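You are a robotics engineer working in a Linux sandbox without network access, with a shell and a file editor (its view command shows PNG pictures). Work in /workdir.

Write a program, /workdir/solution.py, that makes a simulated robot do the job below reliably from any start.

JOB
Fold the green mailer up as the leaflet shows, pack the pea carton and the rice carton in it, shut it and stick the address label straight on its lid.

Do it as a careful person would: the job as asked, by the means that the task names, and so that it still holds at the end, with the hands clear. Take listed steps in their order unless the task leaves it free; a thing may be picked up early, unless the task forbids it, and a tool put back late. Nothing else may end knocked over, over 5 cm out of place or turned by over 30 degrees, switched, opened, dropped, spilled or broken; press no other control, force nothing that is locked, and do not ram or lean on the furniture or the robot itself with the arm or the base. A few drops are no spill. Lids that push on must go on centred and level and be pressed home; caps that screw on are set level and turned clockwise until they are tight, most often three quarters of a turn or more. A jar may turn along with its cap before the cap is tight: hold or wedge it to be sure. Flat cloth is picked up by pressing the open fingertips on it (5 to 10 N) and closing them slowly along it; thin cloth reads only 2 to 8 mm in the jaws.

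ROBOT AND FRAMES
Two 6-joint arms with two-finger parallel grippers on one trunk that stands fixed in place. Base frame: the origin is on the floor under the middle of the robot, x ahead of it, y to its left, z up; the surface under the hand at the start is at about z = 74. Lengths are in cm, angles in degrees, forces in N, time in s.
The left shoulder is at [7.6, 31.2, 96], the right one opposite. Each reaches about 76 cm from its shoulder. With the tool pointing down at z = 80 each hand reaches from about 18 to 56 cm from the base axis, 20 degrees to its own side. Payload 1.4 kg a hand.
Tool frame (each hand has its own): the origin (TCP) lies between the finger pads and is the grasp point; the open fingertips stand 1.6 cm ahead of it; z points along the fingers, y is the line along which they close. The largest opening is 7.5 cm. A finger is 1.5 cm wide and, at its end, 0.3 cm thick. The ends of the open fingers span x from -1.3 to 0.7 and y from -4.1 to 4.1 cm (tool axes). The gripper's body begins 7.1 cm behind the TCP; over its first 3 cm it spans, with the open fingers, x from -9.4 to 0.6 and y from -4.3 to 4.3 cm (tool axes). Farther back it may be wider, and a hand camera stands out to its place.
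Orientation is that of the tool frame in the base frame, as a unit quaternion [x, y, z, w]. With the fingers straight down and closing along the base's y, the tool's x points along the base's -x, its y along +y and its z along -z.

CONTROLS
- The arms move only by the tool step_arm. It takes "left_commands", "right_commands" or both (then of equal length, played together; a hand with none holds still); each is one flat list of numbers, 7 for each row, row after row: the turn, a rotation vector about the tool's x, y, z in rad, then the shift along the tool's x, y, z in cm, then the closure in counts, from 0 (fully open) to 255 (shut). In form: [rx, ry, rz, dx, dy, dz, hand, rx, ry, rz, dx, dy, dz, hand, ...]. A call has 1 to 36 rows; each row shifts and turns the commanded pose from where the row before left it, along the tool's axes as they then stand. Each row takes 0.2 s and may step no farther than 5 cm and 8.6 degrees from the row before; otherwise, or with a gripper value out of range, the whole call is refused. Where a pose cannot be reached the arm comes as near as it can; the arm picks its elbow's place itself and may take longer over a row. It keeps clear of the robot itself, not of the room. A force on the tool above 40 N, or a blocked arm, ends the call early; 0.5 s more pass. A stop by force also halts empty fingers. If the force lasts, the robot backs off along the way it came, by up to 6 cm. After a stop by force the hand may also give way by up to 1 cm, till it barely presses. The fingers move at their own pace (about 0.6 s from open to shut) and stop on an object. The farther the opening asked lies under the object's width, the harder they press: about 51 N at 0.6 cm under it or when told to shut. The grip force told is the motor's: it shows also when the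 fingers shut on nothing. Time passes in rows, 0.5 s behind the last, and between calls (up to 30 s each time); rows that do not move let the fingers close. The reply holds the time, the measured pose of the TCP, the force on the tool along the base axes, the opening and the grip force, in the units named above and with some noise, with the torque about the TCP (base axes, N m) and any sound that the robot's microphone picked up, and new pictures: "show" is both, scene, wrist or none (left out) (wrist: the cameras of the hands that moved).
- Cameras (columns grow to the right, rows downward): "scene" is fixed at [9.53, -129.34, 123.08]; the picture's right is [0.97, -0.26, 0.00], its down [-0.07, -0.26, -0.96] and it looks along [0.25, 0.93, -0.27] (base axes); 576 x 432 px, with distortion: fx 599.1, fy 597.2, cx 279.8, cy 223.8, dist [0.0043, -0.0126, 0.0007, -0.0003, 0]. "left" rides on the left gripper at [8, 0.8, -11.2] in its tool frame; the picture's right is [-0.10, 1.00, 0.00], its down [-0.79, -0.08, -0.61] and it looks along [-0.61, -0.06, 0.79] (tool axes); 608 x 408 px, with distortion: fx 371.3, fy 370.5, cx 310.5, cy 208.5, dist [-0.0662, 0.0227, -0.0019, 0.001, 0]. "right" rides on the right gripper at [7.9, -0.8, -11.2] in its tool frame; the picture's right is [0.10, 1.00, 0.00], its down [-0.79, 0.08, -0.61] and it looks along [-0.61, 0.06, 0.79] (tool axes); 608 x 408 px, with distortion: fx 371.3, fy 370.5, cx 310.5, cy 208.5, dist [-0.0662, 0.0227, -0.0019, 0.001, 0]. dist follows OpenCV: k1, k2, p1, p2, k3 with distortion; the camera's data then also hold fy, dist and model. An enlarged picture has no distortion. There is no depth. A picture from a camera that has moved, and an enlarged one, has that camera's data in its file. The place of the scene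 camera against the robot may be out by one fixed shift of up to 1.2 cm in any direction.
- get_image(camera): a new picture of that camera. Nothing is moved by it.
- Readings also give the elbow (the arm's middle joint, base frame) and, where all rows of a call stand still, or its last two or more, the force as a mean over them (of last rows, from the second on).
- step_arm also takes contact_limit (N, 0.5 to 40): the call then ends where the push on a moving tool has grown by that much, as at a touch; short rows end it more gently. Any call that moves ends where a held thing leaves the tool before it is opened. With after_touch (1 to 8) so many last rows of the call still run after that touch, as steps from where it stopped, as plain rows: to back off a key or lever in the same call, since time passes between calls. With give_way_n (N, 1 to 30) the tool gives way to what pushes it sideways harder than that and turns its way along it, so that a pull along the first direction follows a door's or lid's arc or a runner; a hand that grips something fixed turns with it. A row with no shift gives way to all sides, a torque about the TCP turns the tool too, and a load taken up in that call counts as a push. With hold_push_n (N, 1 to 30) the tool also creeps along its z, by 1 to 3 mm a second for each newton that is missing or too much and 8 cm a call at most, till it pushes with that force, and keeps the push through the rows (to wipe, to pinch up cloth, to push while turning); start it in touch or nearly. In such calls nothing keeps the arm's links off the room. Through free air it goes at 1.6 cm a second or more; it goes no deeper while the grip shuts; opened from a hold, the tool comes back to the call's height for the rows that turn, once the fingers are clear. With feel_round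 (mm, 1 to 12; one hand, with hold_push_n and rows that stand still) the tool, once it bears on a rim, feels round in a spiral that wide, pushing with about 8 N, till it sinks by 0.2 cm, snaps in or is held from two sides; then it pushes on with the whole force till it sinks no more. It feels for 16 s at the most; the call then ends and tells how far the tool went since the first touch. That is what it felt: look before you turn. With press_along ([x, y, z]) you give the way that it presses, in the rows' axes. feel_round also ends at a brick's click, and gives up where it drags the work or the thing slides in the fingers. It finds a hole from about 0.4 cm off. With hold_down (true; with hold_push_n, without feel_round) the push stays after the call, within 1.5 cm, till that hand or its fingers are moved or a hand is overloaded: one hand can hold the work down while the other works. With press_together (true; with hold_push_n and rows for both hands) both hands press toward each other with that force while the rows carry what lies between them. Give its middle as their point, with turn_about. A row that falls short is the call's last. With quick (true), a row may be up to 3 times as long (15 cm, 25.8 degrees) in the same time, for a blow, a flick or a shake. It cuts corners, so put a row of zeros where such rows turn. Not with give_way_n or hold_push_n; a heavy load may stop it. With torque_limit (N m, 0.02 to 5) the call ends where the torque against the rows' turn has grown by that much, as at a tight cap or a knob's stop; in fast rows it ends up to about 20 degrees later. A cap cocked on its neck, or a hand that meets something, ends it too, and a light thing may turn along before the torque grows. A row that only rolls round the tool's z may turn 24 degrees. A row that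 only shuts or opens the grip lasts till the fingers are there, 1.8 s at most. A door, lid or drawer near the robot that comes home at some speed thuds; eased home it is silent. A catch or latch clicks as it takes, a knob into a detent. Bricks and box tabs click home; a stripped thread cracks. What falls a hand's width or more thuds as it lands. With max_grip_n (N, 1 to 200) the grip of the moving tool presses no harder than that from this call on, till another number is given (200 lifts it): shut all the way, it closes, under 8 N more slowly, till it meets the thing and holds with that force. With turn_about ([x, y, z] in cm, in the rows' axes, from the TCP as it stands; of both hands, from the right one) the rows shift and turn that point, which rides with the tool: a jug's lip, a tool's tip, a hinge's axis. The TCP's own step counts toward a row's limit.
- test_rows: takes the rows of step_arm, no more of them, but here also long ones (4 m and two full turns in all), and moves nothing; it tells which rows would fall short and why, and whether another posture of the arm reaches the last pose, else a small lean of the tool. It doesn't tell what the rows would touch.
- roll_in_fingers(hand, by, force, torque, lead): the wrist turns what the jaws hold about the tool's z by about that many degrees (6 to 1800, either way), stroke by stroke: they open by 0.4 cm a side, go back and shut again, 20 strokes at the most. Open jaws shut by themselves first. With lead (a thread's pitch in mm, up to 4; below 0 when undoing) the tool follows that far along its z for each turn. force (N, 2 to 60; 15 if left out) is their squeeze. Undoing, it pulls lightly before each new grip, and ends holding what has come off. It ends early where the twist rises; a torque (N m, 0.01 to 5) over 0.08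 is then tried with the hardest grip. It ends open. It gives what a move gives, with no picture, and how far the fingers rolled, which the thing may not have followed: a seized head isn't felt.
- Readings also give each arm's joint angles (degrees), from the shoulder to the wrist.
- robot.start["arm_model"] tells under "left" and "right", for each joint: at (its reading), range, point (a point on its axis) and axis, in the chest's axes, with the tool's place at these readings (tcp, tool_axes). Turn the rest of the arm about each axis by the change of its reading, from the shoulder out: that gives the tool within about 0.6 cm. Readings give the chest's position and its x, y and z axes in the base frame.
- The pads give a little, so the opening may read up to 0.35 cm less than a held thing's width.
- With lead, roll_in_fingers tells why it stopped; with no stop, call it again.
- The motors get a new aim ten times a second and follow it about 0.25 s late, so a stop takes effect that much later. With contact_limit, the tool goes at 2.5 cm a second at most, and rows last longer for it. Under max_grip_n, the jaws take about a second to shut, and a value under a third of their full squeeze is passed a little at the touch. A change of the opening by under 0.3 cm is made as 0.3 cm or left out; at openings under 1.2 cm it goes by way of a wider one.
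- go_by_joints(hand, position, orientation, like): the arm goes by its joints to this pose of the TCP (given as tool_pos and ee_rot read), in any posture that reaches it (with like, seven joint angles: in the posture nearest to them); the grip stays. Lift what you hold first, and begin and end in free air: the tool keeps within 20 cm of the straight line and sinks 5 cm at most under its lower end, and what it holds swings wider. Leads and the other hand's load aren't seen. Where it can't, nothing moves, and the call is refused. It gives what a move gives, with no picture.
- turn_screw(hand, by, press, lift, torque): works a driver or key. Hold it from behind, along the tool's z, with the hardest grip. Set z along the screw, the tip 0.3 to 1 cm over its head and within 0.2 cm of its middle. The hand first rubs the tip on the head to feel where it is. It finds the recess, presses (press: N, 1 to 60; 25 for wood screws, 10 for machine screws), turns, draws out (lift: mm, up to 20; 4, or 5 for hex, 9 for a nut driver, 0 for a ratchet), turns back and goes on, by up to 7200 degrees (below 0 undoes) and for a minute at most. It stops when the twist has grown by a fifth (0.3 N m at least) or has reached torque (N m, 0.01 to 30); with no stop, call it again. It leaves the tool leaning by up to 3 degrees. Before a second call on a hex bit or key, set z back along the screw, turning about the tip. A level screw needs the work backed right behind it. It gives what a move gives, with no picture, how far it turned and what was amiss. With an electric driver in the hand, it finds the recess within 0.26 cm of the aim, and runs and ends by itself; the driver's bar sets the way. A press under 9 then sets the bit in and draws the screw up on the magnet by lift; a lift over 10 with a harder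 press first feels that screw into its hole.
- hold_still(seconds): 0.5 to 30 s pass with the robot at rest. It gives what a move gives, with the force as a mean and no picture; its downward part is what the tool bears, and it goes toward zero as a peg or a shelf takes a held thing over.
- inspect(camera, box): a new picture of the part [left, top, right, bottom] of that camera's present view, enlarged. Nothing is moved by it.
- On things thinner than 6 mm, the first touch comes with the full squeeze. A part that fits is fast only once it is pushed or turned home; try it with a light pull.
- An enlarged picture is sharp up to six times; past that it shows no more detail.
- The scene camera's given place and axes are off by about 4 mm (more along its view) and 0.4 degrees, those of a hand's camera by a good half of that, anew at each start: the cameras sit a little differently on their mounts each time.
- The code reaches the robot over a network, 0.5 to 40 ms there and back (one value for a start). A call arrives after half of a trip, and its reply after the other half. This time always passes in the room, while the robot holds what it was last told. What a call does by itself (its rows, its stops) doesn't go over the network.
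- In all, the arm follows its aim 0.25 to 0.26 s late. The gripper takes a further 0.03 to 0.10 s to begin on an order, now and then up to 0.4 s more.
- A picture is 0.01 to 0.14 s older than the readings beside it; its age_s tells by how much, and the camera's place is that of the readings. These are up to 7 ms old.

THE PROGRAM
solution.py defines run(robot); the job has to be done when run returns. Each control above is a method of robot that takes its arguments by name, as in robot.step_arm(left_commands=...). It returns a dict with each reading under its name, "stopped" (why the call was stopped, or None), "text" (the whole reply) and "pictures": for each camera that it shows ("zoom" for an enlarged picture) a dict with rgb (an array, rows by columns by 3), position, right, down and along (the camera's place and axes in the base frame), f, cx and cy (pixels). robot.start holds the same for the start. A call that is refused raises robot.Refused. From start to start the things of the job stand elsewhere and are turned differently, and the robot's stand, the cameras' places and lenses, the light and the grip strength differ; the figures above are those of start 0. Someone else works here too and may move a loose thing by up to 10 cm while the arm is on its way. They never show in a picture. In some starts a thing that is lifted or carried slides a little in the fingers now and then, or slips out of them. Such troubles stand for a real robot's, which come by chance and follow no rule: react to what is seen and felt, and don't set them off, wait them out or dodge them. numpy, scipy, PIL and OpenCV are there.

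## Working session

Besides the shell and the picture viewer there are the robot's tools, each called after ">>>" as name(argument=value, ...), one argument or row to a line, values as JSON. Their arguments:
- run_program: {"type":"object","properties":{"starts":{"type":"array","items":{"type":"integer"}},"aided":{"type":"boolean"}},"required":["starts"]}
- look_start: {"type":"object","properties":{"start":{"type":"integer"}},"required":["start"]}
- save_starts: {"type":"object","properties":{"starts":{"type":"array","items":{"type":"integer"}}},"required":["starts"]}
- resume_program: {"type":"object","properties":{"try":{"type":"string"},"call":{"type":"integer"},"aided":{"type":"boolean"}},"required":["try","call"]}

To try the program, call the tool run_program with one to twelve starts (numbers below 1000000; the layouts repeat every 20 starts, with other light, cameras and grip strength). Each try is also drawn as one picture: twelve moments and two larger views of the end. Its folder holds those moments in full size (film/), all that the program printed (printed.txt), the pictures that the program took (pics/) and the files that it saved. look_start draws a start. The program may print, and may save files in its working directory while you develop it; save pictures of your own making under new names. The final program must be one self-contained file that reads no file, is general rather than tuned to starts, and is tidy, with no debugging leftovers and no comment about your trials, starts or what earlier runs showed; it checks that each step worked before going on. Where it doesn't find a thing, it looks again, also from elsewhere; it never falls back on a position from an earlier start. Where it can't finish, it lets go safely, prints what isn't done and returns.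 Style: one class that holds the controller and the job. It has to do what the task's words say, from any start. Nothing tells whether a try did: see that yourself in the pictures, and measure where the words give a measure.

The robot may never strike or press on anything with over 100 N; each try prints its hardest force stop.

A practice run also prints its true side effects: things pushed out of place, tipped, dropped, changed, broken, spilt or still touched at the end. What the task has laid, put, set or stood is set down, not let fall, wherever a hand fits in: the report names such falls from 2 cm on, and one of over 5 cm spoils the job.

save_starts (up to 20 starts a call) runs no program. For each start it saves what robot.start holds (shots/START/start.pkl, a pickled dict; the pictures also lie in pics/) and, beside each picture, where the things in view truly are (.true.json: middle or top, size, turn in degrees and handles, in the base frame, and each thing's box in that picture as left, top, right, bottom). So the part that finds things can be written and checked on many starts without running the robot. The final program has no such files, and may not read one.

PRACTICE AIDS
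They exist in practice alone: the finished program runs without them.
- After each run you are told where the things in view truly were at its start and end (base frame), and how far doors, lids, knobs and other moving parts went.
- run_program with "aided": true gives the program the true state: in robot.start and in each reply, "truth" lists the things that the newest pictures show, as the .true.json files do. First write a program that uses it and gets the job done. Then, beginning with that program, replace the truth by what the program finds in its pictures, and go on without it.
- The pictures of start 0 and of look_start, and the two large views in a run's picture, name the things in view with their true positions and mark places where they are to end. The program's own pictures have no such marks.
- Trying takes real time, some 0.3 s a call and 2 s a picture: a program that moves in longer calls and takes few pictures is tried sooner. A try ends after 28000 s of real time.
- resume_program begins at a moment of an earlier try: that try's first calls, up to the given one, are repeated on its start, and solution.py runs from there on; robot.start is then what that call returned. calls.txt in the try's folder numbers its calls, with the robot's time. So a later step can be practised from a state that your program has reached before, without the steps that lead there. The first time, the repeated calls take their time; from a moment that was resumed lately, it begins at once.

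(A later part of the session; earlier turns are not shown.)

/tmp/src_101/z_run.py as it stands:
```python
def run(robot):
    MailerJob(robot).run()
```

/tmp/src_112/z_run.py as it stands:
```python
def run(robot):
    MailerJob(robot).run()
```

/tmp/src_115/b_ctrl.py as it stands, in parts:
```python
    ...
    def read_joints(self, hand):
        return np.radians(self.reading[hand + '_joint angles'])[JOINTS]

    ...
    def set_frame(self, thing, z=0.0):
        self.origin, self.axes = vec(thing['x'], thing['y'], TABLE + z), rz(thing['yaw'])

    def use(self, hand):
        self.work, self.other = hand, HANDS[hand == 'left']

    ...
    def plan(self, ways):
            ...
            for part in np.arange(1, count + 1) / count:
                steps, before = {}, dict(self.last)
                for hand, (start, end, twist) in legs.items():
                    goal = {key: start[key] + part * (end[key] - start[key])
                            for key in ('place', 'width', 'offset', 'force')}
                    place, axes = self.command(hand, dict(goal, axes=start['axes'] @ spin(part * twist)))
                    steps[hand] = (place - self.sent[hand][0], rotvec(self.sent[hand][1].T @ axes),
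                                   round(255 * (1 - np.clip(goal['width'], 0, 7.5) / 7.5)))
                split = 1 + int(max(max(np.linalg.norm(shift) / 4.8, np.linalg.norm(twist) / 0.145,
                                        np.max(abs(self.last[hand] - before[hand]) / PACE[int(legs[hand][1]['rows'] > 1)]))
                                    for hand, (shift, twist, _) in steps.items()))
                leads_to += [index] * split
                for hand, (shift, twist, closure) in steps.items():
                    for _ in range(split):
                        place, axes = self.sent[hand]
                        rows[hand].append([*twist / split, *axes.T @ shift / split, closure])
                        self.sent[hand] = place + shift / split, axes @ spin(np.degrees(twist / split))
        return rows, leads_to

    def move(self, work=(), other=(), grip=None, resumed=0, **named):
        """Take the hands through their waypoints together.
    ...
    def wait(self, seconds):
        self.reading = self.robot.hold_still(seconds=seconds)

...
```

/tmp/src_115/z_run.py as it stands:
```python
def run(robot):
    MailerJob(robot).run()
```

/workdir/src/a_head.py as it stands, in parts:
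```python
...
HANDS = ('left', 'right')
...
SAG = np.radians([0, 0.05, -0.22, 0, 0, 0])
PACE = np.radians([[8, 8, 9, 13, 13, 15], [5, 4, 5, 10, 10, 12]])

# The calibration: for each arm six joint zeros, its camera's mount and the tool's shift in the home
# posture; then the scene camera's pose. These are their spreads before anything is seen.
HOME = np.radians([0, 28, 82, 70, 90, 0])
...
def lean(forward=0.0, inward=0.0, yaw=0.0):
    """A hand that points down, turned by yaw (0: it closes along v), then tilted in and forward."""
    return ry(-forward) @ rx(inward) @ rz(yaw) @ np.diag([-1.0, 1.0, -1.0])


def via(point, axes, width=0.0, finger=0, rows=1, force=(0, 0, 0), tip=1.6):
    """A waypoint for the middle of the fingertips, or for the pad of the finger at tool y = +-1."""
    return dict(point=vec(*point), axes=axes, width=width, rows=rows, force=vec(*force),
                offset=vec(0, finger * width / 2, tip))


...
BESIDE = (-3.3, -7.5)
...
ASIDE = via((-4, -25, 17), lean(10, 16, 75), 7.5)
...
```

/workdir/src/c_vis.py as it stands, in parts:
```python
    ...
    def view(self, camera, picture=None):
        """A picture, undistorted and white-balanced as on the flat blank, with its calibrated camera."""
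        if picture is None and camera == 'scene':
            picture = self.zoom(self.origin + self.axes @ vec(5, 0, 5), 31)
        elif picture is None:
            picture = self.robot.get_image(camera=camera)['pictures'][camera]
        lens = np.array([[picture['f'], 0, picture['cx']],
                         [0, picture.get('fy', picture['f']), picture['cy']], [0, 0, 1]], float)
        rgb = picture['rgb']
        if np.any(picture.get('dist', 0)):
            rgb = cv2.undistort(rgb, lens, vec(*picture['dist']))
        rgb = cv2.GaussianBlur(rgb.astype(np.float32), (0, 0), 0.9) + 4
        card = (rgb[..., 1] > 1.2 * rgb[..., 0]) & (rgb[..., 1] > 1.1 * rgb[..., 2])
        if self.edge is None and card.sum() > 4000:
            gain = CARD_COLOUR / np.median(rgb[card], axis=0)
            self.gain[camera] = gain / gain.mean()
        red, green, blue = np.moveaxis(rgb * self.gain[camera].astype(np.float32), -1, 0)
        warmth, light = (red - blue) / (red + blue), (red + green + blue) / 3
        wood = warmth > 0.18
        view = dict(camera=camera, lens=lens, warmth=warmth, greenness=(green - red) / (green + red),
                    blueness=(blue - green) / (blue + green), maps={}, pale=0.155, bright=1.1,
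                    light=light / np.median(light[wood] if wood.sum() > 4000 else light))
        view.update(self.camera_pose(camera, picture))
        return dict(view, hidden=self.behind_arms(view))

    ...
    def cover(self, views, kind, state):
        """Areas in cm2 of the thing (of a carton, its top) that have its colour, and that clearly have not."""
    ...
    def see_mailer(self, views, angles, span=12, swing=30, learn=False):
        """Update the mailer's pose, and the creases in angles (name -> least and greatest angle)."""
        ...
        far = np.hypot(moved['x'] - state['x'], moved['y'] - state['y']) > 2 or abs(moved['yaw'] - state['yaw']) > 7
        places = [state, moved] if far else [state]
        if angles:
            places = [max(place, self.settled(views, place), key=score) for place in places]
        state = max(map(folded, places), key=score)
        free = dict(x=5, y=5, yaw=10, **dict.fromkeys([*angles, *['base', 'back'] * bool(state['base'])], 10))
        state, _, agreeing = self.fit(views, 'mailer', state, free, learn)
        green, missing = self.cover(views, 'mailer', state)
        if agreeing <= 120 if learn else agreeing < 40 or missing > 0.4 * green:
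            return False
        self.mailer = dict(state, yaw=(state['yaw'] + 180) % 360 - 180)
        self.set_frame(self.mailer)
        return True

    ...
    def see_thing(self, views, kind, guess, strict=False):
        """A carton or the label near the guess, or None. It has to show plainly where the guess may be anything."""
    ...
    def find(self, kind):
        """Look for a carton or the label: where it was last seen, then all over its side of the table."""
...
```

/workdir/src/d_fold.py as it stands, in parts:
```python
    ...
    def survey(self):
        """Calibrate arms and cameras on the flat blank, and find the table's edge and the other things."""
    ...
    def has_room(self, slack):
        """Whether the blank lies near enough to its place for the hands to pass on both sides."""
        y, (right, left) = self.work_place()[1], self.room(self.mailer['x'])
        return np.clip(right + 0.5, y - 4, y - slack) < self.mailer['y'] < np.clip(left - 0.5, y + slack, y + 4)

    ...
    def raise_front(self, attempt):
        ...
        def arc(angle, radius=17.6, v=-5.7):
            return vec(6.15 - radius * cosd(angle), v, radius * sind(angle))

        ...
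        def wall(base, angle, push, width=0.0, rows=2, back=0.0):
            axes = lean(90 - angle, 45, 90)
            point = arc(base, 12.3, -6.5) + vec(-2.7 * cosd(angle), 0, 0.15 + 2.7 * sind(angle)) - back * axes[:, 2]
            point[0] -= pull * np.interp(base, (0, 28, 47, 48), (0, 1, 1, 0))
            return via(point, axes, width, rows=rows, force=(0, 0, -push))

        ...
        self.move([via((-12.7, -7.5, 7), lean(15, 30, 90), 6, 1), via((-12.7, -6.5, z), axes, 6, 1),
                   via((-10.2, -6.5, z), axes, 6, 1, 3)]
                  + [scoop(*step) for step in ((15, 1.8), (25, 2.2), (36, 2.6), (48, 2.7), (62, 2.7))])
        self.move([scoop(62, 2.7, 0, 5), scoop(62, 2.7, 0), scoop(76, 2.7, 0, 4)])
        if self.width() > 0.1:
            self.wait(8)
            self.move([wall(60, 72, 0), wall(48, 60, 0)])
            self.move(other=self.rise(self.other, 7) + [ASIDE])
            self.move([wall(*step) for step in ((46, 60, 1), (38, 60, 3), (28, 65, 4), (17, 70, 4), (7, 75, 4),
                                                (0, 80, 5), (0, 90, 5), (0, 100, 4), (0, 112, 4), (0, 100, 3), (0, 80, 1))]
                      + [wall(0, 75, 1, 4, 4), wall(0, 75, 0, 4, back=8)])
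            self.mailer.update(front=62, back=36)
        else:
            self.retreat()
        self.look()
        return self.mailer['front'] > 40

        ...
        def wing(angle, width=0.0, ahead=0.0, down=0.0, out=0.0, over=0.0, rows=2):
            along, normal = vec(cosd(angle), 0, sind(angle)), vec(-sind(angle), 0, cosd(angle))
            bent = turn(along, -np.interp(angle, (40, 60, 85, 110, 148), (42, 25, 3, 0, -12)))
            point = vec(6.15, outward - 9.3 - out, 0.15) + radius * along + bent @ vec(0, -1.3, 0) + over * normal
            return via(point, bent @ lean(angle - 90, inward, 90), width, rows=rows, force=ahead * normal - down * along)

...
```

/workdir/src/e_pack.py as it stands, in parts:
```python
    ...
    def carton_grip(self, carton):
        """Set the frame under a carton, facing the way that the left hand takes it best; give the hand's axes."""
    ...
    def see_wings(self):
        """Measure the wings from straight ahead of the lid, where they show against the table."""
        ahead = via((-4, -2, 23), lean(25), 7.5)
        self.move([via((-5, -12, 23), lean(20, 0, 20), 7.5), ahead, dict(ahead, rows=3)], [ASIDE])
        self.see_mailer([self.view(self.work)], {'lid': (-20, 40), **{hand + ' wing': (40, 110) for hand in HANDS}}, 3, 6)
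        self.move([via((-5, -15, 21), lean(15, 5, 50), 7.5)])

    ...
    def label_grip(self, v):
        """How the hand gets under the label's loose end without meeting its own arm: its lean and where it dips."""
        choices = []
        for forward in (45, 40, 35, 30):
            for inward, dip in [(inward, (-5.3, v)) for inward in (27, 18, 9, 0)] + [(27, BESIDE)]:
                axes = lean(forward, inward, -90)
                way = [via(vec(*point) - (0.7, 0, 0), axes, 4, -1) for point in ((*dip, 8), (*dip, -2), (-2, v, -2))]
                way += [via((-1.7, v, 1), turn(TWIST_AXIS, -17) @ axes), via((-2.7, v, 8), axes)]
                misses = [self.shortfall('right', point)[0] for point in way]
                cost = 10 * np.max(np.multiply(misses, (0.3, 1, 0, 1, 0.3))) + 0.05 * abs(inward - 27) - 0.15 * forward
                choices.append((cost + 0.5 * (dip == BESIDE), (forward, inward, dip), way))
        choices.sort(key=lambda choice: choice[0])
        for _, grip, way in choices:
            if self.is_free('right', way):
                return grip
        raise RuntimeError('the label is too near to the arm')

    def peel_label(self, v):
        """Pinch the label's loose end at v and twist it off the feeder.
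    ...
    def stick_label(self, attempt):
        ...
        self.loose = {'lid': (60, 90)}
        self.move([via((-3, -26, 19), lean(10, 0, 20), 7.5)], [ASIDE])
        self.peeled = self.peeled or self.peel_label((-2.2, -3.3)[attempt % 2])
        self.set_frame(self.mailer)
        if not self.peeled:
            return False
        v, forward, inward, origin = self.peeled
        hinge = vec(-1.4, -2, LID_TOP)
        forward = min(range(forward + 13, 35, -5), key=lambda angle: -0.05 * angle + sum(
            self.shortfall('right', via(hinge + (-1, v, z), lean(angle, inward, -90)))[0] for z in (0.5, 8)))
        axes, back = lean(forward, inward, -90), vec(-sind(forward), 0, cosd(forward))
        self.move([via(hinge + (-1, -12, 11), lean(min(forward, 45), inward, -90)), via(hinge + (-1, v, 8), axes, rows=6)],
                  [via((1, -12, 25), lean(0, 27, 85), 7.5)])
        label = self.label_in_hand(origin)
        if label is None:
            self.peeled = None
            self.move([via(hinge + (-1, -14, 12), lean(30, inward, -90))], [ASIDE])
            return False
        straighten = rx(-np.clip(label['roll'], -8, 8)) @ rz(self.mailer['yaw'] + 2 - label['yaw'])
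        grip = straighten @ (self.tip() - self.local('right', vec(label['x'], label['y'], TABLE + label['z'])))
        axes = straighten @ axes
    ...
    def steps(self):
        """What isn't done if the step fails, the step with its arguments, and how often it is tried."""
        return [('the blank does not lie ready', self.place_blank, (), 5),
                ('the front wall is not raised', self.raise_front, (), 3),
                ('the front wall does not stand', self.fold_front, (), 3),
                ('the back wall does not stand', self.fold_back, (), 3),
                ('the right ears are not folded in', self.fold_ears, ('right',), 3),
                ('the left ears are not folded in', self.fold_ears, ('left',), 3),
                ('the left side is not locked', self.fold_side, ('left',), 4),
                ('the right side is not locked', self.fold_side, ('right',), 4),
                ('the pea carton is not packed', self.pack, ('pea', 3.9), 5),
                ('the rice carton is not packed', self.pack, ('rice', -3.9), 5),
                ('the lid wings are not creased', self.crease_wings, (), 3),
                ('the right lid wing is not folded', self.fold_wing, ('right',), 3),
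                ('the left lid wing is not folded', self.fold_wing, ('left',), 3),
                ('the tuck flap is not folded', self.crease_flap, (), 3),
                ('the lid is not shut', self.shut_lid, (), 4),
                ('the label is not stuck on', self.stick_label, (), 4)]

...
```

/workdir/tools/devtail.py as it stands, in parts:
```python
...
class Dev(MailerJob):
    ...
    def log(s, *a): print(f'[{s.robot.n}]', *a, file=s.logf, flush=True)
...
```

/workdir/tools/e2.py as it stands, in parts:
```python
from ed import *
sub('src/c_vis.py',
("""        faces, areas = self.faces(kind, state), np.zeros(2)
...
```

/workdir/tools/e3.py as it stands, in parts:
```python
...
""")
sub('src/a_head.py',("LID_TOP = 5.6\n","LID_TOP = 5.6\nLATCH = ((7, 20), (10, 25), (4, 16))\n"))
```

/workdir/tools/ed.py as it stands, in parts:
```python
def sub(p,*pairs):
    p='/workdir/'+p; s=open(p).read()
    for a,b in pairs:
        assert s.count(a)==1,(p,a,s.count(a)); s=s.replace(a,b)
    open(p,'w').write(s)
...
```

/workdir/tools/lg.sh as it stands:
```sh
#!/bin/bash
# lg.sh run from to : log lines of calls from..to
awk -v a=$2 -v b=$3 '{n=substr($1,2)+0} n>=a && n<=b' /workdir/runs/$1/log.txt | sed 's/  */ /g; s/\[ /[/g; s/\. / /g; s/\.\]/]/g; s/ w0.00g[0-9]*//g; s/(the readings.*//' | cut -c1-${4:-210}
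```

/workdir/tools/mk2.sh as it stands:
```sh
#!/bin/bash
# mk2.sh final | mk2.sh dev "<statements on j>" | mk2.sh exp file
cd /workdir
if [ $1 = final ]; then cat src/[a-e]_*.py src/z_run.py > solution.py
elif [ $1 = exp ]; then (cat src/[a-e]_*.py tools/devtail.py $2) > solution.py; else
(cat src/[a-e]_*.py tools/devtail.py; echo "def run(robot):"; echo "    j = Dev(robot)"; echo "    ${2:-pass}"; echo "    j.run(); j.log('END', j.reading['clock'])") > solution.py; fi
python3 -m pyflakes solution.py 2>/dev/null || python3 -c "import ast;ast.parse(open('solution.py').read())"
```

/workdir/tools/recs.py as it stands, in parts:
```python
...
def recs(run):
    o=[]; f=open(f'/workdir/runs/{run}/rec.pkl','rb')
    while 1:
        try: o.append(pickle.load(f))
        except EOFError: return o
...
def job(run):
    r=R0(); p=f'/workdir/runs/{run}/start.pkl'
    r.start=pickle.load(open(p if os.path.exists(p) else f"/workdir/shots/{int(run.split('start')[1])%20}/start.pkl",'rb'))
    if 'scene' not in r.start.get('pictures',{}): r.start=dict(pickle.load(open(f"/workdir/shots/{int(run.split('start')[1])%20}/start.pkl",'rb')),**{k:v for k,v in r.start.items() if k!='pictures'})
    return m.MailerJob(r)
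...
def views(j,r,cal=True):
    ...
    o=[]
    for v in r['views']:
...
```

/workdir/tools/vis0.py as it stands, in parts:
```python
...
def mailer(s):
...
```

```bash
cd /workdir/tools; cat > /tmp/h.py <<'E'
import sys,glob; sys.path.insert(0,'/workdir/tools')
from recs import *
run='115_start142'
for r in recs(run):
    if r['what']=='thing' and r['kind'] in('rice','pea') and r['step'].startswith('pack'):
        v=r['views'][0]; rd=v['reading']; print(r['n'],rd['left_joint angles'],rd['left_tool_pos'],rd['left_wrist_force'],rd['left_ft_torque'],rd['left_elbow'],v['pic'].get('age_s'))
j=job(run); print(np.degrees(j.chain['left']['range']).T, r['cal'][:15])
E
python3 /tmp/h.py; grep -h "THING \(rice\|pea\)" ../runs/11[25]_start*/log.txt | grep -v pitch | awk -F'err' '{print $2}' | python3 -c "
import sys,re
for l in sys.stdin:
    x=re.findall(r'-?\d+\.?\d*',l)
    if len(x)>6 and max(abs(float(x[0])),abs(float(x[1])))>0.55: print(l.strip())
"
```

```text
253 [12.3, 31.9, 0.0, 65.2, 81.5, 92.4, 11.1] [42.38, 21.89, 97.23] [-4.5, 0.7, -2.2] [0.07, 0.0, -0.01] [21.61, 26.59, 118.4] 0.044
255 [-0.4, 51.0, 0.0, 68.7, 61.2, 61.5, -85.0] [52.05, 26.26, 81.6] [-4.8, 0.2, 1.1] [0.07, 0.01, 0.01] [28.5, 30.21, 112.59] 0.038
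273 [10.6, 36.5, 0.0, 57.3, 77.8, 93.2, 8.9] [47.12, 22.57, 97.17] [-5.3, 0.8, -1.0] [0.04, 0.02, -0.03] [23.4, 26.7, 117.19] 0.02
275 [2.0, 66.6, 0.0, 41.8, 58.9, 61.4, -89.3] [62.39, 23.91, 80.86] [-11.9, -0.4, -1.5] [0.02, -0.1, -0.03] [32.21, 29.11, 106.51] 0.048
290 [10.2, 35.9, 0.0, 58.7, 76.9, 93.2, 8.6] [47.02, 22.91, 97.0] [-4.8, 0.6, -2.2] [0.06, -0.01, -0.03] [23.19, 26.91, 117.41] 0.034
292 [2.4, 73.8, 0.0, 25.5, 64.7, 61.2, -89.6] [64.92, 23.33, 82.12] [1.8, 0.8, 0.3] [-0.03, -0.11, -0.01] [33.29, 28.8, 103.4] 0.028
305 [10.3, 41.0, 0.0, 50.1, 80.4, 93.2, 8.5] [48.5, 22.56, 97.03] [-5.7, 0.0, -1.5] [0.0, -0.02, -0.03] [25.01, 26.5, 115.89] 0.025
307 [2.2, 75.0, 0.0, 25.8, 66.0, 61.3, -89.9] [63.95, 23.69, 80.64] [-6.3, 1.3, 1.3] [-0.07, 0.02, 0.05] [33.51, 28.99, 102.8] 0.034
[[-148.  -88.    2.  -88.    2. -118.]
 [ 173.  118.  175.   88.  178.  118.]] [-0.53  0.03  0.14 -3.99 -1.19  0.64 -0.24 -0.06  0.36 -0.13 -0.14  0.01  0.02 -0.02 -0.18]
[-0.18  0.65 -0.04] 0.6 true [51.5, 21.0, 76.3] -82.0 0 {}
[-0.17  0.58 -0.06] -0.4 true [38.6, 35.6, 76.3] -95.0 0 {}
[-0.14  0.91 -0.08] 0.2 true [40.0, 56.7, 76.3] 157.0 0 {}
[ 0.13  0.62 -0.07] 1.6 true [41.1, 42.3, 76.3] -175.0 0 {}
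[0.02 0.76 0.01] -0.2 true [39.3, 53.1, 76.3] -167.0 0 {}
[ 0.02  0.73 -0.  ] 0.5 true [38.2, 48.6, 76.3] -168.0 0 {}
[ 0.9  -0.5   0.03] -0.4 true [62.4, 22.3, 76.3] -90.0 0 {}
[-0.12  3.04 -0.02] -0.2 true [63.8, 21.9, 76.3] -90.0 0 {}
[ 0.18  0.85 -0.09] -2.6 true [63.8, 21.9, 76.3] -90.0 0 {}
[1.55 0.53 0.02] -1.3 true [35.9, 24.7, 76.3] -80.0 0 {}
[-0.05  0.64 -0.  ] -0.1 true [39.3, 53.1, 76.3] -167.0 0 {}
```

```bash
cd /workdir; cat > /tmp/x.py <<'E'
def run(robot):
    j = Dev(robot); j.TRACE = True
    j.survey()
    if j.found['rice']['x'] > 58:
        j.use('left')
        for rows, first in ((4, 1), (10, 1), (6, 12)):
            j.set_frame(j.mailer); j.move([via((-3, -26, 19), lean(10, 0, 30), 7.5)], [ASIDE])
            carton = j.find('rice'); axes = j.carton_grip(carton)
            j.move([via((-3, 0, 15), axes, 7.5, rows=first, tip=0), via((-1.5, 0, 7), axes, 7.5, rows=rows, tip=0)])
            for _ in range(4):
                j.log('pos', j.reading['left_tool_pos'], j.reading['left_joint angles'], j.reading['left_wrist_force'])
                j.see_thing([j.view('left')], 'rice', carton)
                j.wait(0.5)
            j.move([via((-3, 0, 15), axes, 7.5, tip=0)])
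    else:
        j.use('right'); j.move([via((-3, -26, 19), lean(10, 0, 20), 7.5)], [ASIDE])
        p = j.peel_label(-2.2); j.log('PEELED', p)
E
tools/mk2.sh exp /tmp/x.py
```

```text
(no output)
```

>>> run_program(
  starts=[142,148],
  aided=true,
)

```text
start 142: the program ran to its end; ended at 82 s after 73 calls; force stops 0; side effects: none; picture: runs/116_start142/film.png
truly, at the start (base frame, cm): green mailer middle [48.4, -8.8, 74.1], turned -129.0 degrees; pea carton middle [51.5, 21.0, 76.3], turned -82.0 degrees; green mailer inside top [48.7, -9.1, 74.3], turned -129.0 degrees; rice carton middle [62.4, 22.0, 76.3], turned -89.0 degrees; address label middle [46.7, -54.3, 82.4], turned -76.0 degrees; green mailer right wall top middle [38.2, -21.2, 74.1], turned to 0.0 degrees (shut 90.0, open 0.0); green mailer right inner wall middle [36.4, -23.5, 74.1], turned to 0.0 degrees (shut 90.0, open 0.0); green mailer right outer wall middle [40.1, -18.9, 74.1], turned to 0.0 degrees (shut 90.0, open 0.0); green mailer right front ear middle [33.6, -13.2, 74.1], turned to -0.0 degrees (shut 90.0, open 0.0); green mailer right back ear middle [47.0, -24.2, 74.1], turned to 0.0 degrees (shut 90.0, open 0.0); green mailer front wall middle [41.6, -3.3, 74.1], turned to 0.0 degrees (shut 90.0, open 0.0); green mailer back wall middle [55.2, -14.4, 74.1], turned to -0.0 degrees (shut 90.0, open 0.0); green mailer right lid wing middle [55.0, -28.6, 74.1], turned to 0.0 degrees (shut 90.0, open 0.0); green mailer lid middle [61.9, -19.9, 74.1], turned to 0.0 degrees (shut 90.0, open 0.0); green mailer left front ear middle [49.7, 6.5, 74.1], turned to -0.0 degrees (shut 90.0, open 0.0); green mailer left outer wall middle [56.6, 1.2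, 74.1], turned to 0.0 degrees (shut 90.0, open 0.0)
truly, at the end (base frame, cm): green mailer middle [48.4, -8.8, 74.1], turned -129.0 degrees; pea carton middle [51.5, 21.0, 76.3], turned -82.0 degrees; green mailer inside top [48.7, -9.1, 74.3], turned -129.0 degrees; rice carton middle [62.4, 22.0, 76.3], turned -89.0 degrees; address label middle [46.7, -54.3, 82.4], turned -76.0 degrees; parcel goods board middle [57.0, 21.5, 75.9], turned -85.0 degrees; green mailer right inner wall middle [36.4, -23.5, 74.1], turned to 0.0 degrees (shut 90.0, open 0.0); green mailer right wall top middle [38.2, -21.2, 74.1], turned to 0.0 degrees (shut 90.0, open 0.0); green mailer right outer wall middle [40.1, -18.9, 74.1], turned to 0.0 degrees (shut 90.0, open 0.0); green mailer right front ear middle [33.6, -13.2, 74.1], turned to -0.0 degrees (shut 90.0, open 0.0); green mailer right back ear middle [47.0, -24.2, 74.1], turned to 0.0 degrees (shut 90.0, open 0.0); teal towel middle [83.5, 30.2, 76.5], its own corners [[95.8, 27.8, 74.4], [86.2, 31.2, 74.1], [70.8, 35.2, 74.1], [85.8, 37.8, 74.1]], 19% lying open; green mailer left inner wall middle [60.3, 5.8, 74.1], turned to 0.0 degrees (shut 90.0, open 0.0); green mailer left wall top middle [58.5, 3.5, 74.1], turned to 0.0 degrees (shut 90.0, open 0.0); green mailer left front ear middle [49.7, 6.5, 74.1], turned to -0.0 degrees (shut 90.0, open 0.0); green mailer left outer wall middle [56.6, 1.2, 74.1], turned to 0.0 degrees (shut 90.0, open 0.0)
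truly, parts that move: green mailer right wall top turns from 90 (shut) to 0 (open) degrees: 0 at the start, 0 to 0 on the way, 0 at the end; green mailer right inner wall turns from 90 (shut) to 0 (open) degrees: 0 at the start, 0 to 0 on the way, 0 at the end; green mailer right outer wall turns from 90 (shut) to 0 (open) degrees: 0 at the start, 0 to 0 on the way, 0 at the end; green mailer right front ear turns from 90 (shut) to 0 (open) degrees: -0 at the start, -0 to -0 on the way, -0 at the end; green mailer right back ear turns from 90 (shut) to 0 (open) degrees: 0 at the start, 0 to 0 on the way, 0 at the end; green mailer front wall turns from 90 (shut) to 0 (open) degrees: 0 at the start, 0 to 0 on the way, 0 at the end; green mailer back wall turns from 90 (shut) to 0 (open) degrees: -0 at the start, -0 to -0 on the way, -0 at the end; green mailer right lid wing turns from 90 (shut) to 0 (open) degrees: 0 at the start, 0 to 0 on the way, 0 at the end

start 148: the program crashed; ended at 43 s after 60 calls; force stops 0; side effects: none; picture: runs/116_start148/film.png
truly, at the start (base frame, cm): green mailer middle [37.6, 8.3, 74.1], turned -75.0 degrees; pea carton middle [43.3, 40.2, 76.3], turned 82.0 degrees; green mailer inside top [38.0, 8.4, 74.3], turned -75.0 degrees; rice carton middle [32.5, 42.3, 76.3], turned 75.0 degrees; address label middle [29.2, -31.1, 82.4], turned -91.0 degrees; label feeder middle [32.9, -31.2, 78.6], turned -91.0 degrees; green mailer left inner wall middle [32.8, 26.6, 74.1], turned to 0.0 degrees (shut 90.0, open 0.0); green mailer left wall top middle [33.5, 23.8, 74.1], turned to 0.0 degrees (shut 90.0, open 0.0); parcel label board middle [37.8, -31.3, 75.9], turned -91.0 degrees; green mailer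 left front ear middle [26.0, 18.4, 74.1], turned to -0.0 degrees (shut 90.0, open 0.0); green mailer left outer wall middle [34.3, 20.9, 74.1], turned to 0.0 degrees (shut 90.0, open 0.0); parcel goods board middle [37.9, 41.3, 75.9], turned 79.0 degrees; green mailer left back ear middle [42.8, 22.8, 74.1], turned to 0.0 degrees (shut 90.0, open 0.0); green mailer front wall middle [29.1, 6.1, 74.1], turned to 0.0 degrees (shut 90.0, open 0.0); green mailer left lid wing middle [51.8, 23.6, 74.1], turned to 0.0 degrees (shut 90.0, open 0.0); green mailer back wall middle [46.1, 10.6, 74.1], turned to -0.0 degrees (shut 90.0, open 0.0)
truly, at the end (base frame, cm): green mailer middle [37.6, 8.3, 74.1], turned -75.0 degrees; pea carton middle [43.3, 40.2, 76.3], turned 82.0 degrees; green mailer inside top [38.0, 8.4, 74.3], turned -75.0 degrees; rice carton middle [32.5, 42.3, 76.3], turned 75.0 degrees; address label middle [29.2, -31.1, 82.4], turned -91.0 degrees; green mailer right inner wall middle [42.4, -10.0, 74.1], turned to 0.0 degrees (shut 90.0, open 0.0); parcel label board middle [37.8, -31.3, 75.9], turned -91.0 degrees; label feeder middle [32.9, -31.2, 78.6], turned -91.0 degrees; green mailer right wall top middle [41.7, -7.1, 74.1], turned to 0.0 degrees (shut 90.0, open 0.0); green mailer right back ear middle [49.2, -1.8, 74.1], turned to 0.0 degrees (shut 90.0, open 0.0); green mailer right outer wall middle [40.9, -4.2, 74.1], turned to 0.0 degrees (shut 90.0, open 0.0); green mailer right lid wing middle [57.5, 2.0, 74.1], turned to 0.0 degrees (shut 90.0, open 0.0); orange t-shirt middle [72.6, -43.3, 77.2], its own corners (two of the hem, then the upper outer ends) [[71.9, -35.4, 74.1], [72.8, -42.6, 74.1], [62.6, -48.2, 74.1], [80.1, -37.8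, 74.1]], the middle of its top edge [70.1, -51.7, 74.5], 20% lying open; mailer leaflet middle [76.4, 0.3, 87.3], turned -104.0 degrees; green mailer right front ear middle [32.4, -6.2, 74.1], turned to -0.0 degrees (shut 90.0, open 0.0); green mailer back wall middle [46.1, 10.6, 74.1], turned to -0.0 degrees (shut 90.0, open 0.0)
truly, parts that move: green mailer left inner wall turns from 90 (shut) to 0 (open) degrees: 0 at the start, 0 to 0 on the way, 0 at the end; green mailer left wall top turns from 90 (shut) to 0 (open) degrees: 0 at the start, 0 to 0 on the way, 0 at the end; green mailer left front ear turns from 90 (shut) to 0 (open) degrees: -0 at the start, -0 to -0 on the way, -0 at the end; green mailer left outer wall turns from 90 (shut) to 0 (open) degrees: 0 at the start, 0 to 0 on the way, 0 at the end; green mailer left back ear turns from 90 (shut) to 0 (open) degrees: 0 at the start, 0 to 0 on the way, 0 at the end; green mailer front wall turns from 90 (shut) to 0 (open) degrees: 0 at the start, 0 to 0 on the way, 0 at the end; green mailer left lid wing turns from 90 (shut) to 0 (open) degrees: 0 at the start, 0 to 0 on the way, 0 at the end; green mailer back wall turns from 90 (shut) to 0 (open) degrees: -0 at the start, -0 to -0 on the way, -0 at the end
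Traceback (most recent call last):
  File "solution.py", line 1950, in run
    p = j.peel_label(-2.2); j.log('PEELED', p)
  File "solution.py", line 1686, in peel_label
    forward, inward, dip = self.label_grip(v)
                           ~~~~~~~~~~~~~~~^^^
  File "solution.py", line 1677, in label_grip
    raise RuntimeError('the label is too near to the arm')
RuntimeError: the label is too near to the arm
```

```bash
cd /workdir; grep -A70 "EDGE" runs/116_start142/log.txt | grep "pos\|THING rice" | cut -c1-170; cat runs/116_start148/tests.txt | cut -c1-200; grep "THING label" runs/116_start148/log.txt; cat runs/115_start148/tests.txt; tools/lg.sh 115_start148 342 372 150 | cut -c1-160
```

```text
[32] THING rice err [-0.03  0.29 -0.02] -0.6 true [62.4, 22.0, 76.3] -89.0 0 {}
[37] THING rice err [0.25 0.47 0.  ] -0.3 true [62.4, 22.0, 76.3] -89.0 0 {}
[38] pos [62.59, 23.9, 81.57] [2.1, 66.0, 0.0, 41.5, 58.9, 61.7, -88.2] [-11.0, 0.5, 1.1]
[39] THING rice err [ 0.45  0.01 -0.02] -0.8 true [62.4, 22.0, 76.3] -89.0 0 {}
[40] pos [62.64, 23.88, 81.69] [2.1, 65.9, 0.0, 41.6, 58.8, 61.6, -88.2] [-3.0, 0.1, 0.6]
[41] THING rice err [ 0.42 -0.02 -0.03] -0.9 true [62.4, 22.0, 76.3] -89.0 0 {}
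[42] pos [62.64, 23.88, 81.69] [2.1, 65.9, 0.0, 41.6, 58.8, 61.6, -88.2] [-3.0, 0.8, 0.1]
[43] THING rice err [ 0.41  0.01 -0.02] -0.8 true [62.4, 22.0, 76.3] -89.0 0 {}
[44] pos [62.64, 23.87, 81.69] [2.1, 65.9, 0.0, 41.6, 58.8, 61.6, -88.2] [-3.0, 0.6, -0.1]
[45] THING rice err [ 0.43 -0.01 -0.03] -0.9 true [62.4, 22.0, 76.3] -89.0 0 {}
[50] THING rice err [1.85 0.25 0.11] -0.1 true [62.4, 22.0, 76.3] -89.0 0 {}
[51] pos [64.55, 23.52, 81.37] [2.5, 73.8, 0.0, 27.0, 63.8, 61.9, -87.4] [6.6, 0.7, 0.5]
[52] THING rice err [ 0.71 -0.11  0.03] -0.9 true [62.4, 22.0, 76.3] -89.0 0 {}
[53] pos [64.51, 23.52, 81.26] [2.5, 73.7, 0.0, 27.3, 63.6, 61.9, -87.4] [5.8, 0.8, 0.8]
[54] THING rice err [ 0.91 -0.22  0.07] -0.6 true [62.4, 22.0, 76.3] -89.0 0 {}
[55] pos [64.5, 23.51, 81.25] [2.5, 73.7, 0.0, 27.3, 63.6, 61.9, -87.4] [5.8, 0.1, 0.2]
[56] THING rice err [ 0.91 -0.22  0.07] -0.7 true [62.4, 22.0, 76.3] -89.0 0 {}
[57] pos [64.5, 23.51, 81.24] [2.5, 73.7, 0.0, 27.3, 63.6, 61.9, -87.4] [4.9, 0.1, 1.3]
[58] THING rice err [ 0.92 -0.22  0.07] -0.7 true [62.4, 22.0, 76.3] -89.0 0 {}
[63] THING rice err [ 0.18  0.48 -0.  ] -0.2 true [62.4, 22.0, 76.3] -89.0 0 {}
[64] pos [62.51, 23.94, 81.67] [2.1, 65.4, 0.0, 42.5, 58.5, 61.7, -88.3] [-11.7, 0.4, 0.3]
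[65] THING rice err [ 0.98 -0.36 -0.  ] -0.2 true [62.4, 22.0, 76.3] -89.0 0 {}
[66] pos [62.38, 23.84, 81.24] [2.2, 65.9, 0.0, 42.5, 58.5, 61.7, -88.2] [-8.2, -0.1, -0.9]
[67] THING rice err [ 0.48 -0.11 -0.04] -0.6 true [62.4, 22.0, 76.3] -89.0 0 {}
[68] pos [62.38, 23.84, 81.25] [2.2, 65.9, 0.0, 42.5, 58.5, 61.7, -88.2] [-8.5, 0.0, 0.5]
[69] THING rice err [ 0.48 -0.13 -0.04] -0.5 true [62.4, 22.0, 76.3] -89.0 0 {}
[70] pos [62.39, 23.83, 81.25] [2.2, 65.9, 0.0, 42.5, 58.5, 61.7, -88.2] [-8.8, 0.3, -1.2]
[71] THING rice err [ 0.47 -0.12 -0.04] -0.5 true [62.4, 22.0, 76.3] -89.0 0 {}
TEST right hand would fall short: row 1, 2, 3, 4, 5 (row 1: the arm would meet the robot's body; short by 11.3 cm and 62.0 degrees; another posture of the 
TEST right hand would fall short: row 1, 2, 3, 4, 5 (row 1: the arm would meet the robot's body; short by 11.3 cm and 58.0 degrees; another posture of the 
TEST right hand would fall short: row 2, 3, 4, 5 (row 2: the arm would meet the robot's body; short by 4.3 cm and 0.0 degrees; another posture of the arm r
TEST right hand would fall short: row 1, 2, 3, 4, 5 (row 1: the arm would meet the robot's body; short by 11.5 cm and 58.0 degrees; another posture of the 
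TEST right hand would fall short: row 1, 2, 3, 4, 5 (row 1: the arm would meet the robot's body; short by 11.4 cm and 55.0 degrees; another posture of the 
TEST right hand would fall short: row 2, 3, 4 (row 2: the arm would meet the robot's body; short by 3.6 cm and 0.0 degrees; another posture of the arm reac
TEST right hand would fall short: row 1, 2, 3, 4, 5 (row 1: the arm would meet the robot's body; short by 11.6 cm and 56.0 degrees; another posture of the 
TEST right hand would fall short: row 1, 2, 3, 4, 5 (row 1: the arm would meet the robot's body; short by 11.4 cm and 54.0 degrees; another posture of the 
TEST right hand would fall short: row 1, 2, 3, 4, 5 (row 1: the arm would meet the robot's body; short by 11.6 cm and 52.0 degrees; another posture of the 
TEST right hand would fall short: row 2, 3, 4 (row 2: the arm would meet the robot's body; short by 2.8 cm and 0.0 degrees; another posture of the arm reac
TEST right hand would fall short: row 1, 2, 3, 4, 5 (row 1: the arm would meet the robot's body; short by 11.8 cm and 54.0 degrees; another posture of the 
TEST right hand would fall short: row 1, 2, 3, 4, 5 (row 1: the arm would meet the robot's body; short by 11.5 cm and 49.0 degrees; another posture of the 
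TEST right hand would fall short: row 1, 2, 3, 4, 5 (row 1: the arm would meet the robot's body; short by 11.7 cm and 49.0 degrees; another posture of the 
TEST right hand would fall short: row 2, 3 (row 2: the arm would meet the robot's body; short by 1.7 cm and 0.0 degrees; another posture of the arm reaches
TEST right hand would fall short: row 1, 2, 3, 4, 5 (row 1: the arm would meet the robot's body; short by 11.7 cm and 47.0 degrees; another posture of the 
TEST right hand would fall short: row 1, 2, 3, 4, 5 (row 1: the arm would meet the robot's body; short by 11.6 cm and 46.0 degrees; another posture of the 
TEST right hand would fall short: row 1, 2, 3, 4, 5 (row 1: the arm would meet the robot's body; short by 11.3 cm and 57.0 degrees; another posture of the 
TEST right hand would fall short: row 1, 2, 3, 4, 5 (row 1: the arm would meet the robot's body; short by 11.5 cm and 49.0 degrees; another posture of the 
TEST right hand would fall short: row 1, 2, 3, 4, 5 (row 1: the arm would meet the robot's body; short by 11.4 cm and 53.0 degrees; another posture of the 
TEST right hand would fall short: row 1, 2, 3, 4, 5 (row 1: the arm would meet the robot's body; short by 11.3 cm and 57.0 degrees; another posture of the 
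[36] THING label err [-0.17 -0.33  0.04] 0.1 true [29.2, -31.1, 82.4] -91.0 0 {}
[40] THING label err [-0.46 -0.12 -0.02] -0.3 true [29.2, -31.1, 82.4] -91.0 0 {}
TEST right hand would fall short: row 2, 3, 4, 5 (row 2: the arm would meet the robot's body; short by 10.0 cm and 0.0 degrees; another posture of the arm 
TEST right hand would fall short: row 2, 3, 4, 5 (row 2: the arm would meet the robot's body; short by 7.8 cm and 0.0 degrees; another posture of the arm r
TEST right hand would fall short: row 2, 3, 4, 5 (row 2: the arm would meet the robot's body; short by 3.9 cm and 0.0 degrees; another posture of the arm r
TEST every row is in reach
[342] THING label err [-0.24 -0.05 0.05] -0.3 true [29.2, -31.1, 82.4] -91.0 0 {}
[347] peel_label R[-3.3 -7.5 2 ] d[-0 0 0] F[0 1 4] w3.92g0 a0 
[348] THING label err [-0.23 -0.2 0.08] -0.5 true [29.2, -31.1, 82.4] -91.0 0 {}
[349] peel_label R[-0.9 -2.2 0.6] d[-0 0 -0.3] F[-2 1 1] w0.67g0 a0 >> addr[29.3, -31.1, 83.2]-91.0/0
[350] peel_label R[-0.8 -2 0.8] d[0.1 0.2 0.2] F[1 0 3] a1 
[351] peel_label R[-0.9 -2 2.6] d[-0.1 -0 -0 ] F[0 -1 -1] a0 >> addr[29.5, -31.4, 84.4]-96.0/18
[352] peel_label R[-1.7 -2.1 8.7] d[0.1 -0.1 -0.1] F[1 1 -3] a1 >> addr[27.4, -31.5, 88.5]-91.0/52
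[353] stick_label L[1.1 -12 25.1] d[0.1 -0 0.1] F[-7 -3 -4] w7.51g0 a0 R[-2.2 -4.1 13.6] d[0.2 0.1 -0 ] F[-1 -1 4] a0 >> addr[40.5, -2.2, 85.1]-89.0/4
[355] THING label err [0.21 -0.12 0.41] -7.3 true [40.6, -2.2, 85.2] -90.0 46 {'pitch': np.float64(45.8), 'roll': np.float64(-9.1), 'bend': np.float64
[355] doubt {'x': np.float64(0.21), 'y': np.float64(0.16), 'z': np.float64(0.19), 'yaw': np.float64(1.24), 'pitch': np.float64(1.42), 'roll': np.float
[355] THING label err [0.27 -0.13 0.4 ] -7.4 true [40.6, -2.2, 85.2] -90.0 46 {'pitch': np.float64(46.8), 'roll': np.float64(-9.1), 'bend': np.float64
[355] doubt {'x': np.float64(0.21), 'y': np.float64(0.16), 'z': np.float64(0.19), 'yaw': np.float64(1.26), 'pitch': np.float64(1.4), 'roll': np.float6
[355] THING label err [0.38 -0.14 0.39] -7.3 true [40.6, -2.2, 85.2] -90.0 46 {'pitch': np.float64(48.2), 'roll': np.float64(-9.1), 'bend': np.float64
[355] doubt {'x': np.float64(0.2), 'y': np.float64(0.16), 'z': np.float64(0.2), 'yaw': np.float64(1.3), 'pitch': np.float64(1.35), 'roll': np.float64(
[356] stick_label L[2.8 -8 14.9] d[-0.2 0 -0.1] F[0 0 1] a0 R[-1.8 -3.6 7.7] d[0.7 0.4 1.6] F[1 -3 19] a2 >> addr[41.5, -0.9, 81.1]-84.0/16
[358] stick_label L[0.6 -1.3 7.4] d[-0 0.1 -0.2] F[1 1 -3] a1 
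[359] stick_label.press L[1 2.3 7.7] d[0.2 0.3 0.1] F[-3 -2 0] a1 
[360] stick_label.press L[1.2 2.1 6.4] d[0.4 0.1 0.8] F[-1 -1 15] a1 
[362] stick_label R[-4.1 -25 16.7] d[-0.1 -0 -0.3] F[0 -1 0] w7.51g0 a1 >> addr[40.9, -0.9, 79.8]-81.0/4
[363] stick_label L[1.5 2.1 7.3] d[0 0.1 -0.2] F[-1 0 -2] a1 
[365] stick_label L[0.1 5.4 7.4] d[-0.1 0 -0.2] F[1 -1 -3] a1 
[366] stick_label L[-2.9 -1.3 7.6] d[0.1 0.1 -0 ] F[0 1 -3] a0 
[367] stick_label L[-2.7 -1.2 12.5] d[0.2 0.1 -0 ] F[0 -1 -3] a0 
[368] park.both L[-3 -19 19] d[0 -0 0] F[4 1 0] w7.51g0 a0 R[-3 -18.9 19 ] d[-0 0.1 -0 ] F[-4 -3 -1] w7.51g0 a0 
[371] LOOK True err 0.31 0.29 0.4 lid=109 b=0 || true fw=89 bw=91 lid=91 tf=88 lbe=90? lfe=90? lw=90 lt=89 li=90 lG=92 rbe=90? rfe=90? rw=90 rt=90 ri=
```

```bash
cd /workdir; cat > /tmp/e.py <<'E'
import sys; sys.path.insert(0,'/workdir/tools')
from ed import sub
sub('src/c_vis.py',
("""        elif picture is None:
            picture = self.robot.get_image""","""        elif picture is None:
            if self.read_joints(camera)[2] < STRETCHED:
                self.wait(1)
            picture = self.robot.get_image"""))
sub('src/a_head.py',
("""[5, 4, 5, 10, 10, 12]])
""","""[5, 4, 5, 10, 10, 12]])
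# With its elbow bent by less than this, an arm swings on for a while after a move.
STRETCHED = np.radians(60)
"""))
sub('src/e_pack.py',
("""        for forward in (45, 40, 35, 30):
            for inward, dip in [(inward, (-5.3, v)) for inward in (27, 18, 9, 0)] + [(27, BESIDE)]:
""","""        dips = [(inward, (-5.3, v)) for inward in (27, 18, 9, 0)] + [(inward, BESIDE) for inward in (27, 36, 45)]
        for forward in (45, 40, 35, 30):
            for inward, dip in dips:
"""),
("""                cost = 10 * np.max(np.multiply(misses, (0.3, 1, 0, 1, 0.3))) + 0.05 * abs(inward - 27) - 0.15 * forward
                choices.append((cost + 0.5 * (dip == BESIDE), (forward, inward, dip), way))
""","""                cost = 10 * np.max(np.multiply(misses, (0.3, 1, 0, 1, 0.3))) - 0.15 * forward + 0.5 * (dip == BESIDE)
                choices.append((cost + np.interp(inward, (0, 27, 45), (1.35, 0, 2.5)), (forward, inward, dip), way))
"""),
("""        forward = min(range(forward + 13, 35, -5), key=lambda angle: -0.05 * angle + sum(
""","""        # A hand that leans far to the side is kept steeper, so that its wrist clears the feeder.
        flattest = max(forward + 13 - max(inward - 27, 0), 38)
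        forward = min(range(flattest, 35, -5), key=lambda angle: -0.05 * angle + sum(
"""),
("""        self.move([via(hinge + (-1, -12, 11), lean(min(forward, 45), inward, -90)), via(hinge + (-1, v, 8), axes, rows=6)],
                  [via((1, -12, 25), lean(0, 27, 85), 7.5)])""","""        self.move([via(hinge + (-1, -12, 11), lean(min(forward, 45), inward, -90)),
                   via(hinge + (-1, v, 8), axes, rows=6)], [via((1, -12, 25), lean(0, 27, 85), 7.5)])"""),
("""        self.see_mailer([self.view(self.work)], {'lid': (-20, 40), **{hand + ' wing': (40, 110) for hand in HANDS}}, 3, 6)
""","""        creases = {'lid': (-20, 40), 'left wing': (40, 110), 'right wing': (40, 110)}
        self.see_mailer([self.view(self.work)], creases, 3, 6)
"""),
("self.fold_side, ('left',), 4)","self.fold_side, ('left',), 5)"),
("self.fold_side, ('right',), 4)","self.fold_side, ('right',), 5)"))
E
python3 /tmp/e.py; awk 'length>120 {print FILENAME": "FNR": "$0}' src/*.py; cat > /tmp/h.py <<'E'
import sys,glob; sys.path.insert(0,'/workdir/tools')
from recs import *
run='115_start159'; j=job(run)
for run in sorted(glob.glob('/workdir/runs/115_start*')):
  run=run.split('/')[-1]; j=job(run); o=[]
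  for r in recs(run):
    if r['what']=='mailer' and len(r['views'])==1:
        vs=views(j,r); j.mailer=dict(r['before']); got={}
        f=j.fit
        def spy(*a,**k):
            x=f(*a,**k); got['a']=x[2]; got['s']=x[0]; return x
        j.fit=spy; ok=j.see_mailer(vs,r['angles'],*r['a'],**r['k']); j.fit=f
        o.append((ok,int(got['a']),np.round(j.cover(vs,'mailer',got['s'])).astype(int).tolist()))
  print(run,o)
E
cd tools; python3 /tmp/h.py
```

```text
src/b_ctrl.py: 155:                                         np.max(abs(self.last[hand] - before[hand]) / PACE[int(legs[hand][1]['rows'] > 1)]))
src/d_fold.py: 107:             return abs(self.mailer['x'] - x) < slack and abs(self.mailer['yaw']) < 3 * slack and self.has_room(slack - 0.4)
src/d_fold.py: 145:                            via(arc(13), lean(0, inward, 90), 7, 1, 2), via(arc(12, 19.5), lean(10, inward, 90), 7, 1, 2)])
src/d_fold.py: 193:                                                 (0, 80, 5), (0, 90, 5), (0, 100, 4), (0, 112, 4), (0, 100, 3), (0, 80, 1))]
src/d_fold.py: 263:             return via(point, bent @ lean(angle - 90, inward, 90), width, rows=rows, force=ahead * normal - down * along)
src/d_fold.py: 285:             self.move([wing(angle, 0, force, 3, rows=4) for angle, force in ((135, 1.8), (120, 1.2), (105, 0.6), (92, 0))]
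115_start140 [(True, 59, [531, 3]), (True, 44, [503, 3])]
115_start142 [(True, 64, [523, 2]), (True, 59, [507, 3])]
115_start144 [(True, 53, [530, 2]), (True, 47, [507, 3])]
115_start146 [(True, 56, [523, 2]), (True, 50, [502, 4])]
115_start147 [(True, 46, [529, 2]), (True, 40, [508, 2])]
115_start148 [(True, 50, [528, 1]), (True, 48, [508, 3])]
115_start150 [(True, 52, [532, 1]), (True, 52, [506, 2])]
115_start151 [(True, 61, [523, 3]), (True, 61, [500, 3])]
115_start155 [(True, 56, [531, 2]), (True, 53, [508, 2])]
115_start156 [(True, 61, [529, 1]), (True, 69, [501, 3])]
115_start157 [(True, 53, [529, 2]), (True, 52, [505, 3]), (True, 78, [376, 8]), (True, 61, [359, 8])]
115_start159 [(False, 35, [535, 1]), (True, 46, [509, 2]), (True, 76, [407, 2]), (True, 70, [352, 3]), (True, 82, [394, 3])]
```

```bash
cd /workdir; cat > /tmp/e.py <<'E'
import sys; sys.path.insert(0,'/workdir/tools')
from ed import sub
sub('src/c_vis.py',("agreeing < 40 or missing","agreeing < 19 + 7 * len(views) or missing"))
sub('src/b_ctrl.py',
("""                split = 1 + int(max(max(np.linalg.norm(shift) / 4.8, np.linalg.norm(twist) / 0.145,
                                        np.max(abs(self.last[hand] - before[hand]) / PACE[int(legs[hand][1]['rows'] > 1)]))
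                                    for hand, (shift, twist, _) in steps.items()))
""","""                split = 1
                for hand, (shift, twist, _) in steps.items():
                    turned = abs(self.last[hand] - before[hand]) / PACE[int(legs[hand][1]['rows'] > 1)]
                    split = max(split, 1 + int(max(np.linalg.norm(shift) / 4.8, np.linalg.norm(twist) / 0.145, *turned)))
"""))
sub('src/b_ctrl.py',
("""                    turned = abs(self.last[hand] - before[hand]) / PACE[int(legs[hand][1]['rows'] > 1)]
                    split = max(split, 1 + int(max(np.linalg.norm(shift) / 4.8, np.linalg.norm(twist) / 0.145, *turned)))
""","""                    turned = abs(self.last[hand] - before[hand]) / PACE[int(legs[hand][1]['rows'] > 1)]
                    needed = max(np.linalg.norm(shift) / 4.8, np.linalg.norm(twist) / 0.145, *turned)
                    split = max(split, 1 + int(needed))
"""))
sub('src/d_fold.py',
("""            return abs(self.mailer['x'] - x) < slack and abs(self.mailer['yaw']) < 3 * slack and self.has_room(slack - 0.4)
""","""            return max(abs(self.mailer['x'] - x), abs(self.mailer['yaw']) / 3) < slack and self.has_room(slack - 0.4)
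"""),
("""                           via(arc(13), lean(0, inward, 90), 7, 1, 2), via(arc(12, 19.5), lean(10, inward, 90), 7, 1, 2)])
""","""                           via(arc(13), lean(0, inward, 90), 7, 1, 2),
                           via(arc(12, 19.5), lean(10, inward, 90), 7, 1, 2)])
"""),
("""            self.move([wall(*step) for step in ((46, 60, 1), (38, 60, 3), (28, 65, 4), (17, 70, 4), (7, 75, 4),
                                                (0, 80, 5), (0, 90, 5), (0, 100, 4), (0, 112, 4), (0, 100, 3), (0, 80, 1))]
                      + [wall(0, 75, 1, 4, 4), wall(0, 75, 0, 4, back=8)])
""","""            lowering = ((46, 60, 1), (38, 60, 3), (28, 65, 4), (17, 70, 4), (7, 75, 4), (0, 80, 5))
            creasing = ((0, 90, 5), (0, 100, 4), (0, 112, 4), (0, 100, 3), (0, 80, 1))
            self.move([wall(*step) for step in lowering + creasing] + [wall(0, 75, 1, 4, 4), wall(0, 75, 0, 4, back=8)])
"""),
("""            return via(point, bent @ lean(angle - 90, inward, 90), width, rows=rows, force=ahead * normal - down * along)
""","""            return via(point, bent @ lean(angle - 90, inward, 90), width, 0, rows, ahead * normal - down * along)
"""),
("""            self.move([wing(angle, 0, force, 3, rows=4) for angle, force in ((135, 1.8), (120, 1.2), (105, 0.6), (92, 0))]
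""","""            easing = ((135, 1.8), (120, 1.2), (105, 0.6), (92, 0))
            self.move([wing(angle, 0, force, 3, rows=4) for angle, force in easing]
"""))
E
python3 /tmp/e.py; awk 'length>120 {print FILENAME": "FNR": "$0}' src/*.py; tools/mk2.sh dev "j.TRIES=5; j.TRACE=True"; (python3 tools/dry2.py 8 2>&1 | tail -8) & (python3 tools/dry2.py 2 2>&1 | tail -8); wait; rm -rf /tmp/src_117; cp -r src /tmp/src_117
```

```text
 fold_side l/square_front:1255 touch 1.2 body-body
FAILED shut_lid 0 302
 stick_label/look_down_at:823 right turn -5.0 deg
 stick_label/peel_label:1700 right platform 0.2 body r17
 stick_label/peel_label:1706 right platform -1.4 body r2
 stick_label/peel_label:1710 right platform 0.7 body r0
 stick_label/peel_label:1713 right platform 0.9 body r0
t 738 at 40.1 1.7
 place_blank/drag:938 left turn -4.0 deg
 fold_ears l/fold_ears:1192 left turn -4.7 deg
 fold_side l/square_front:1255 touch 1.2 body-body
FAILED shut_lid 0 334
t 777 at 42.0 -6.6
```

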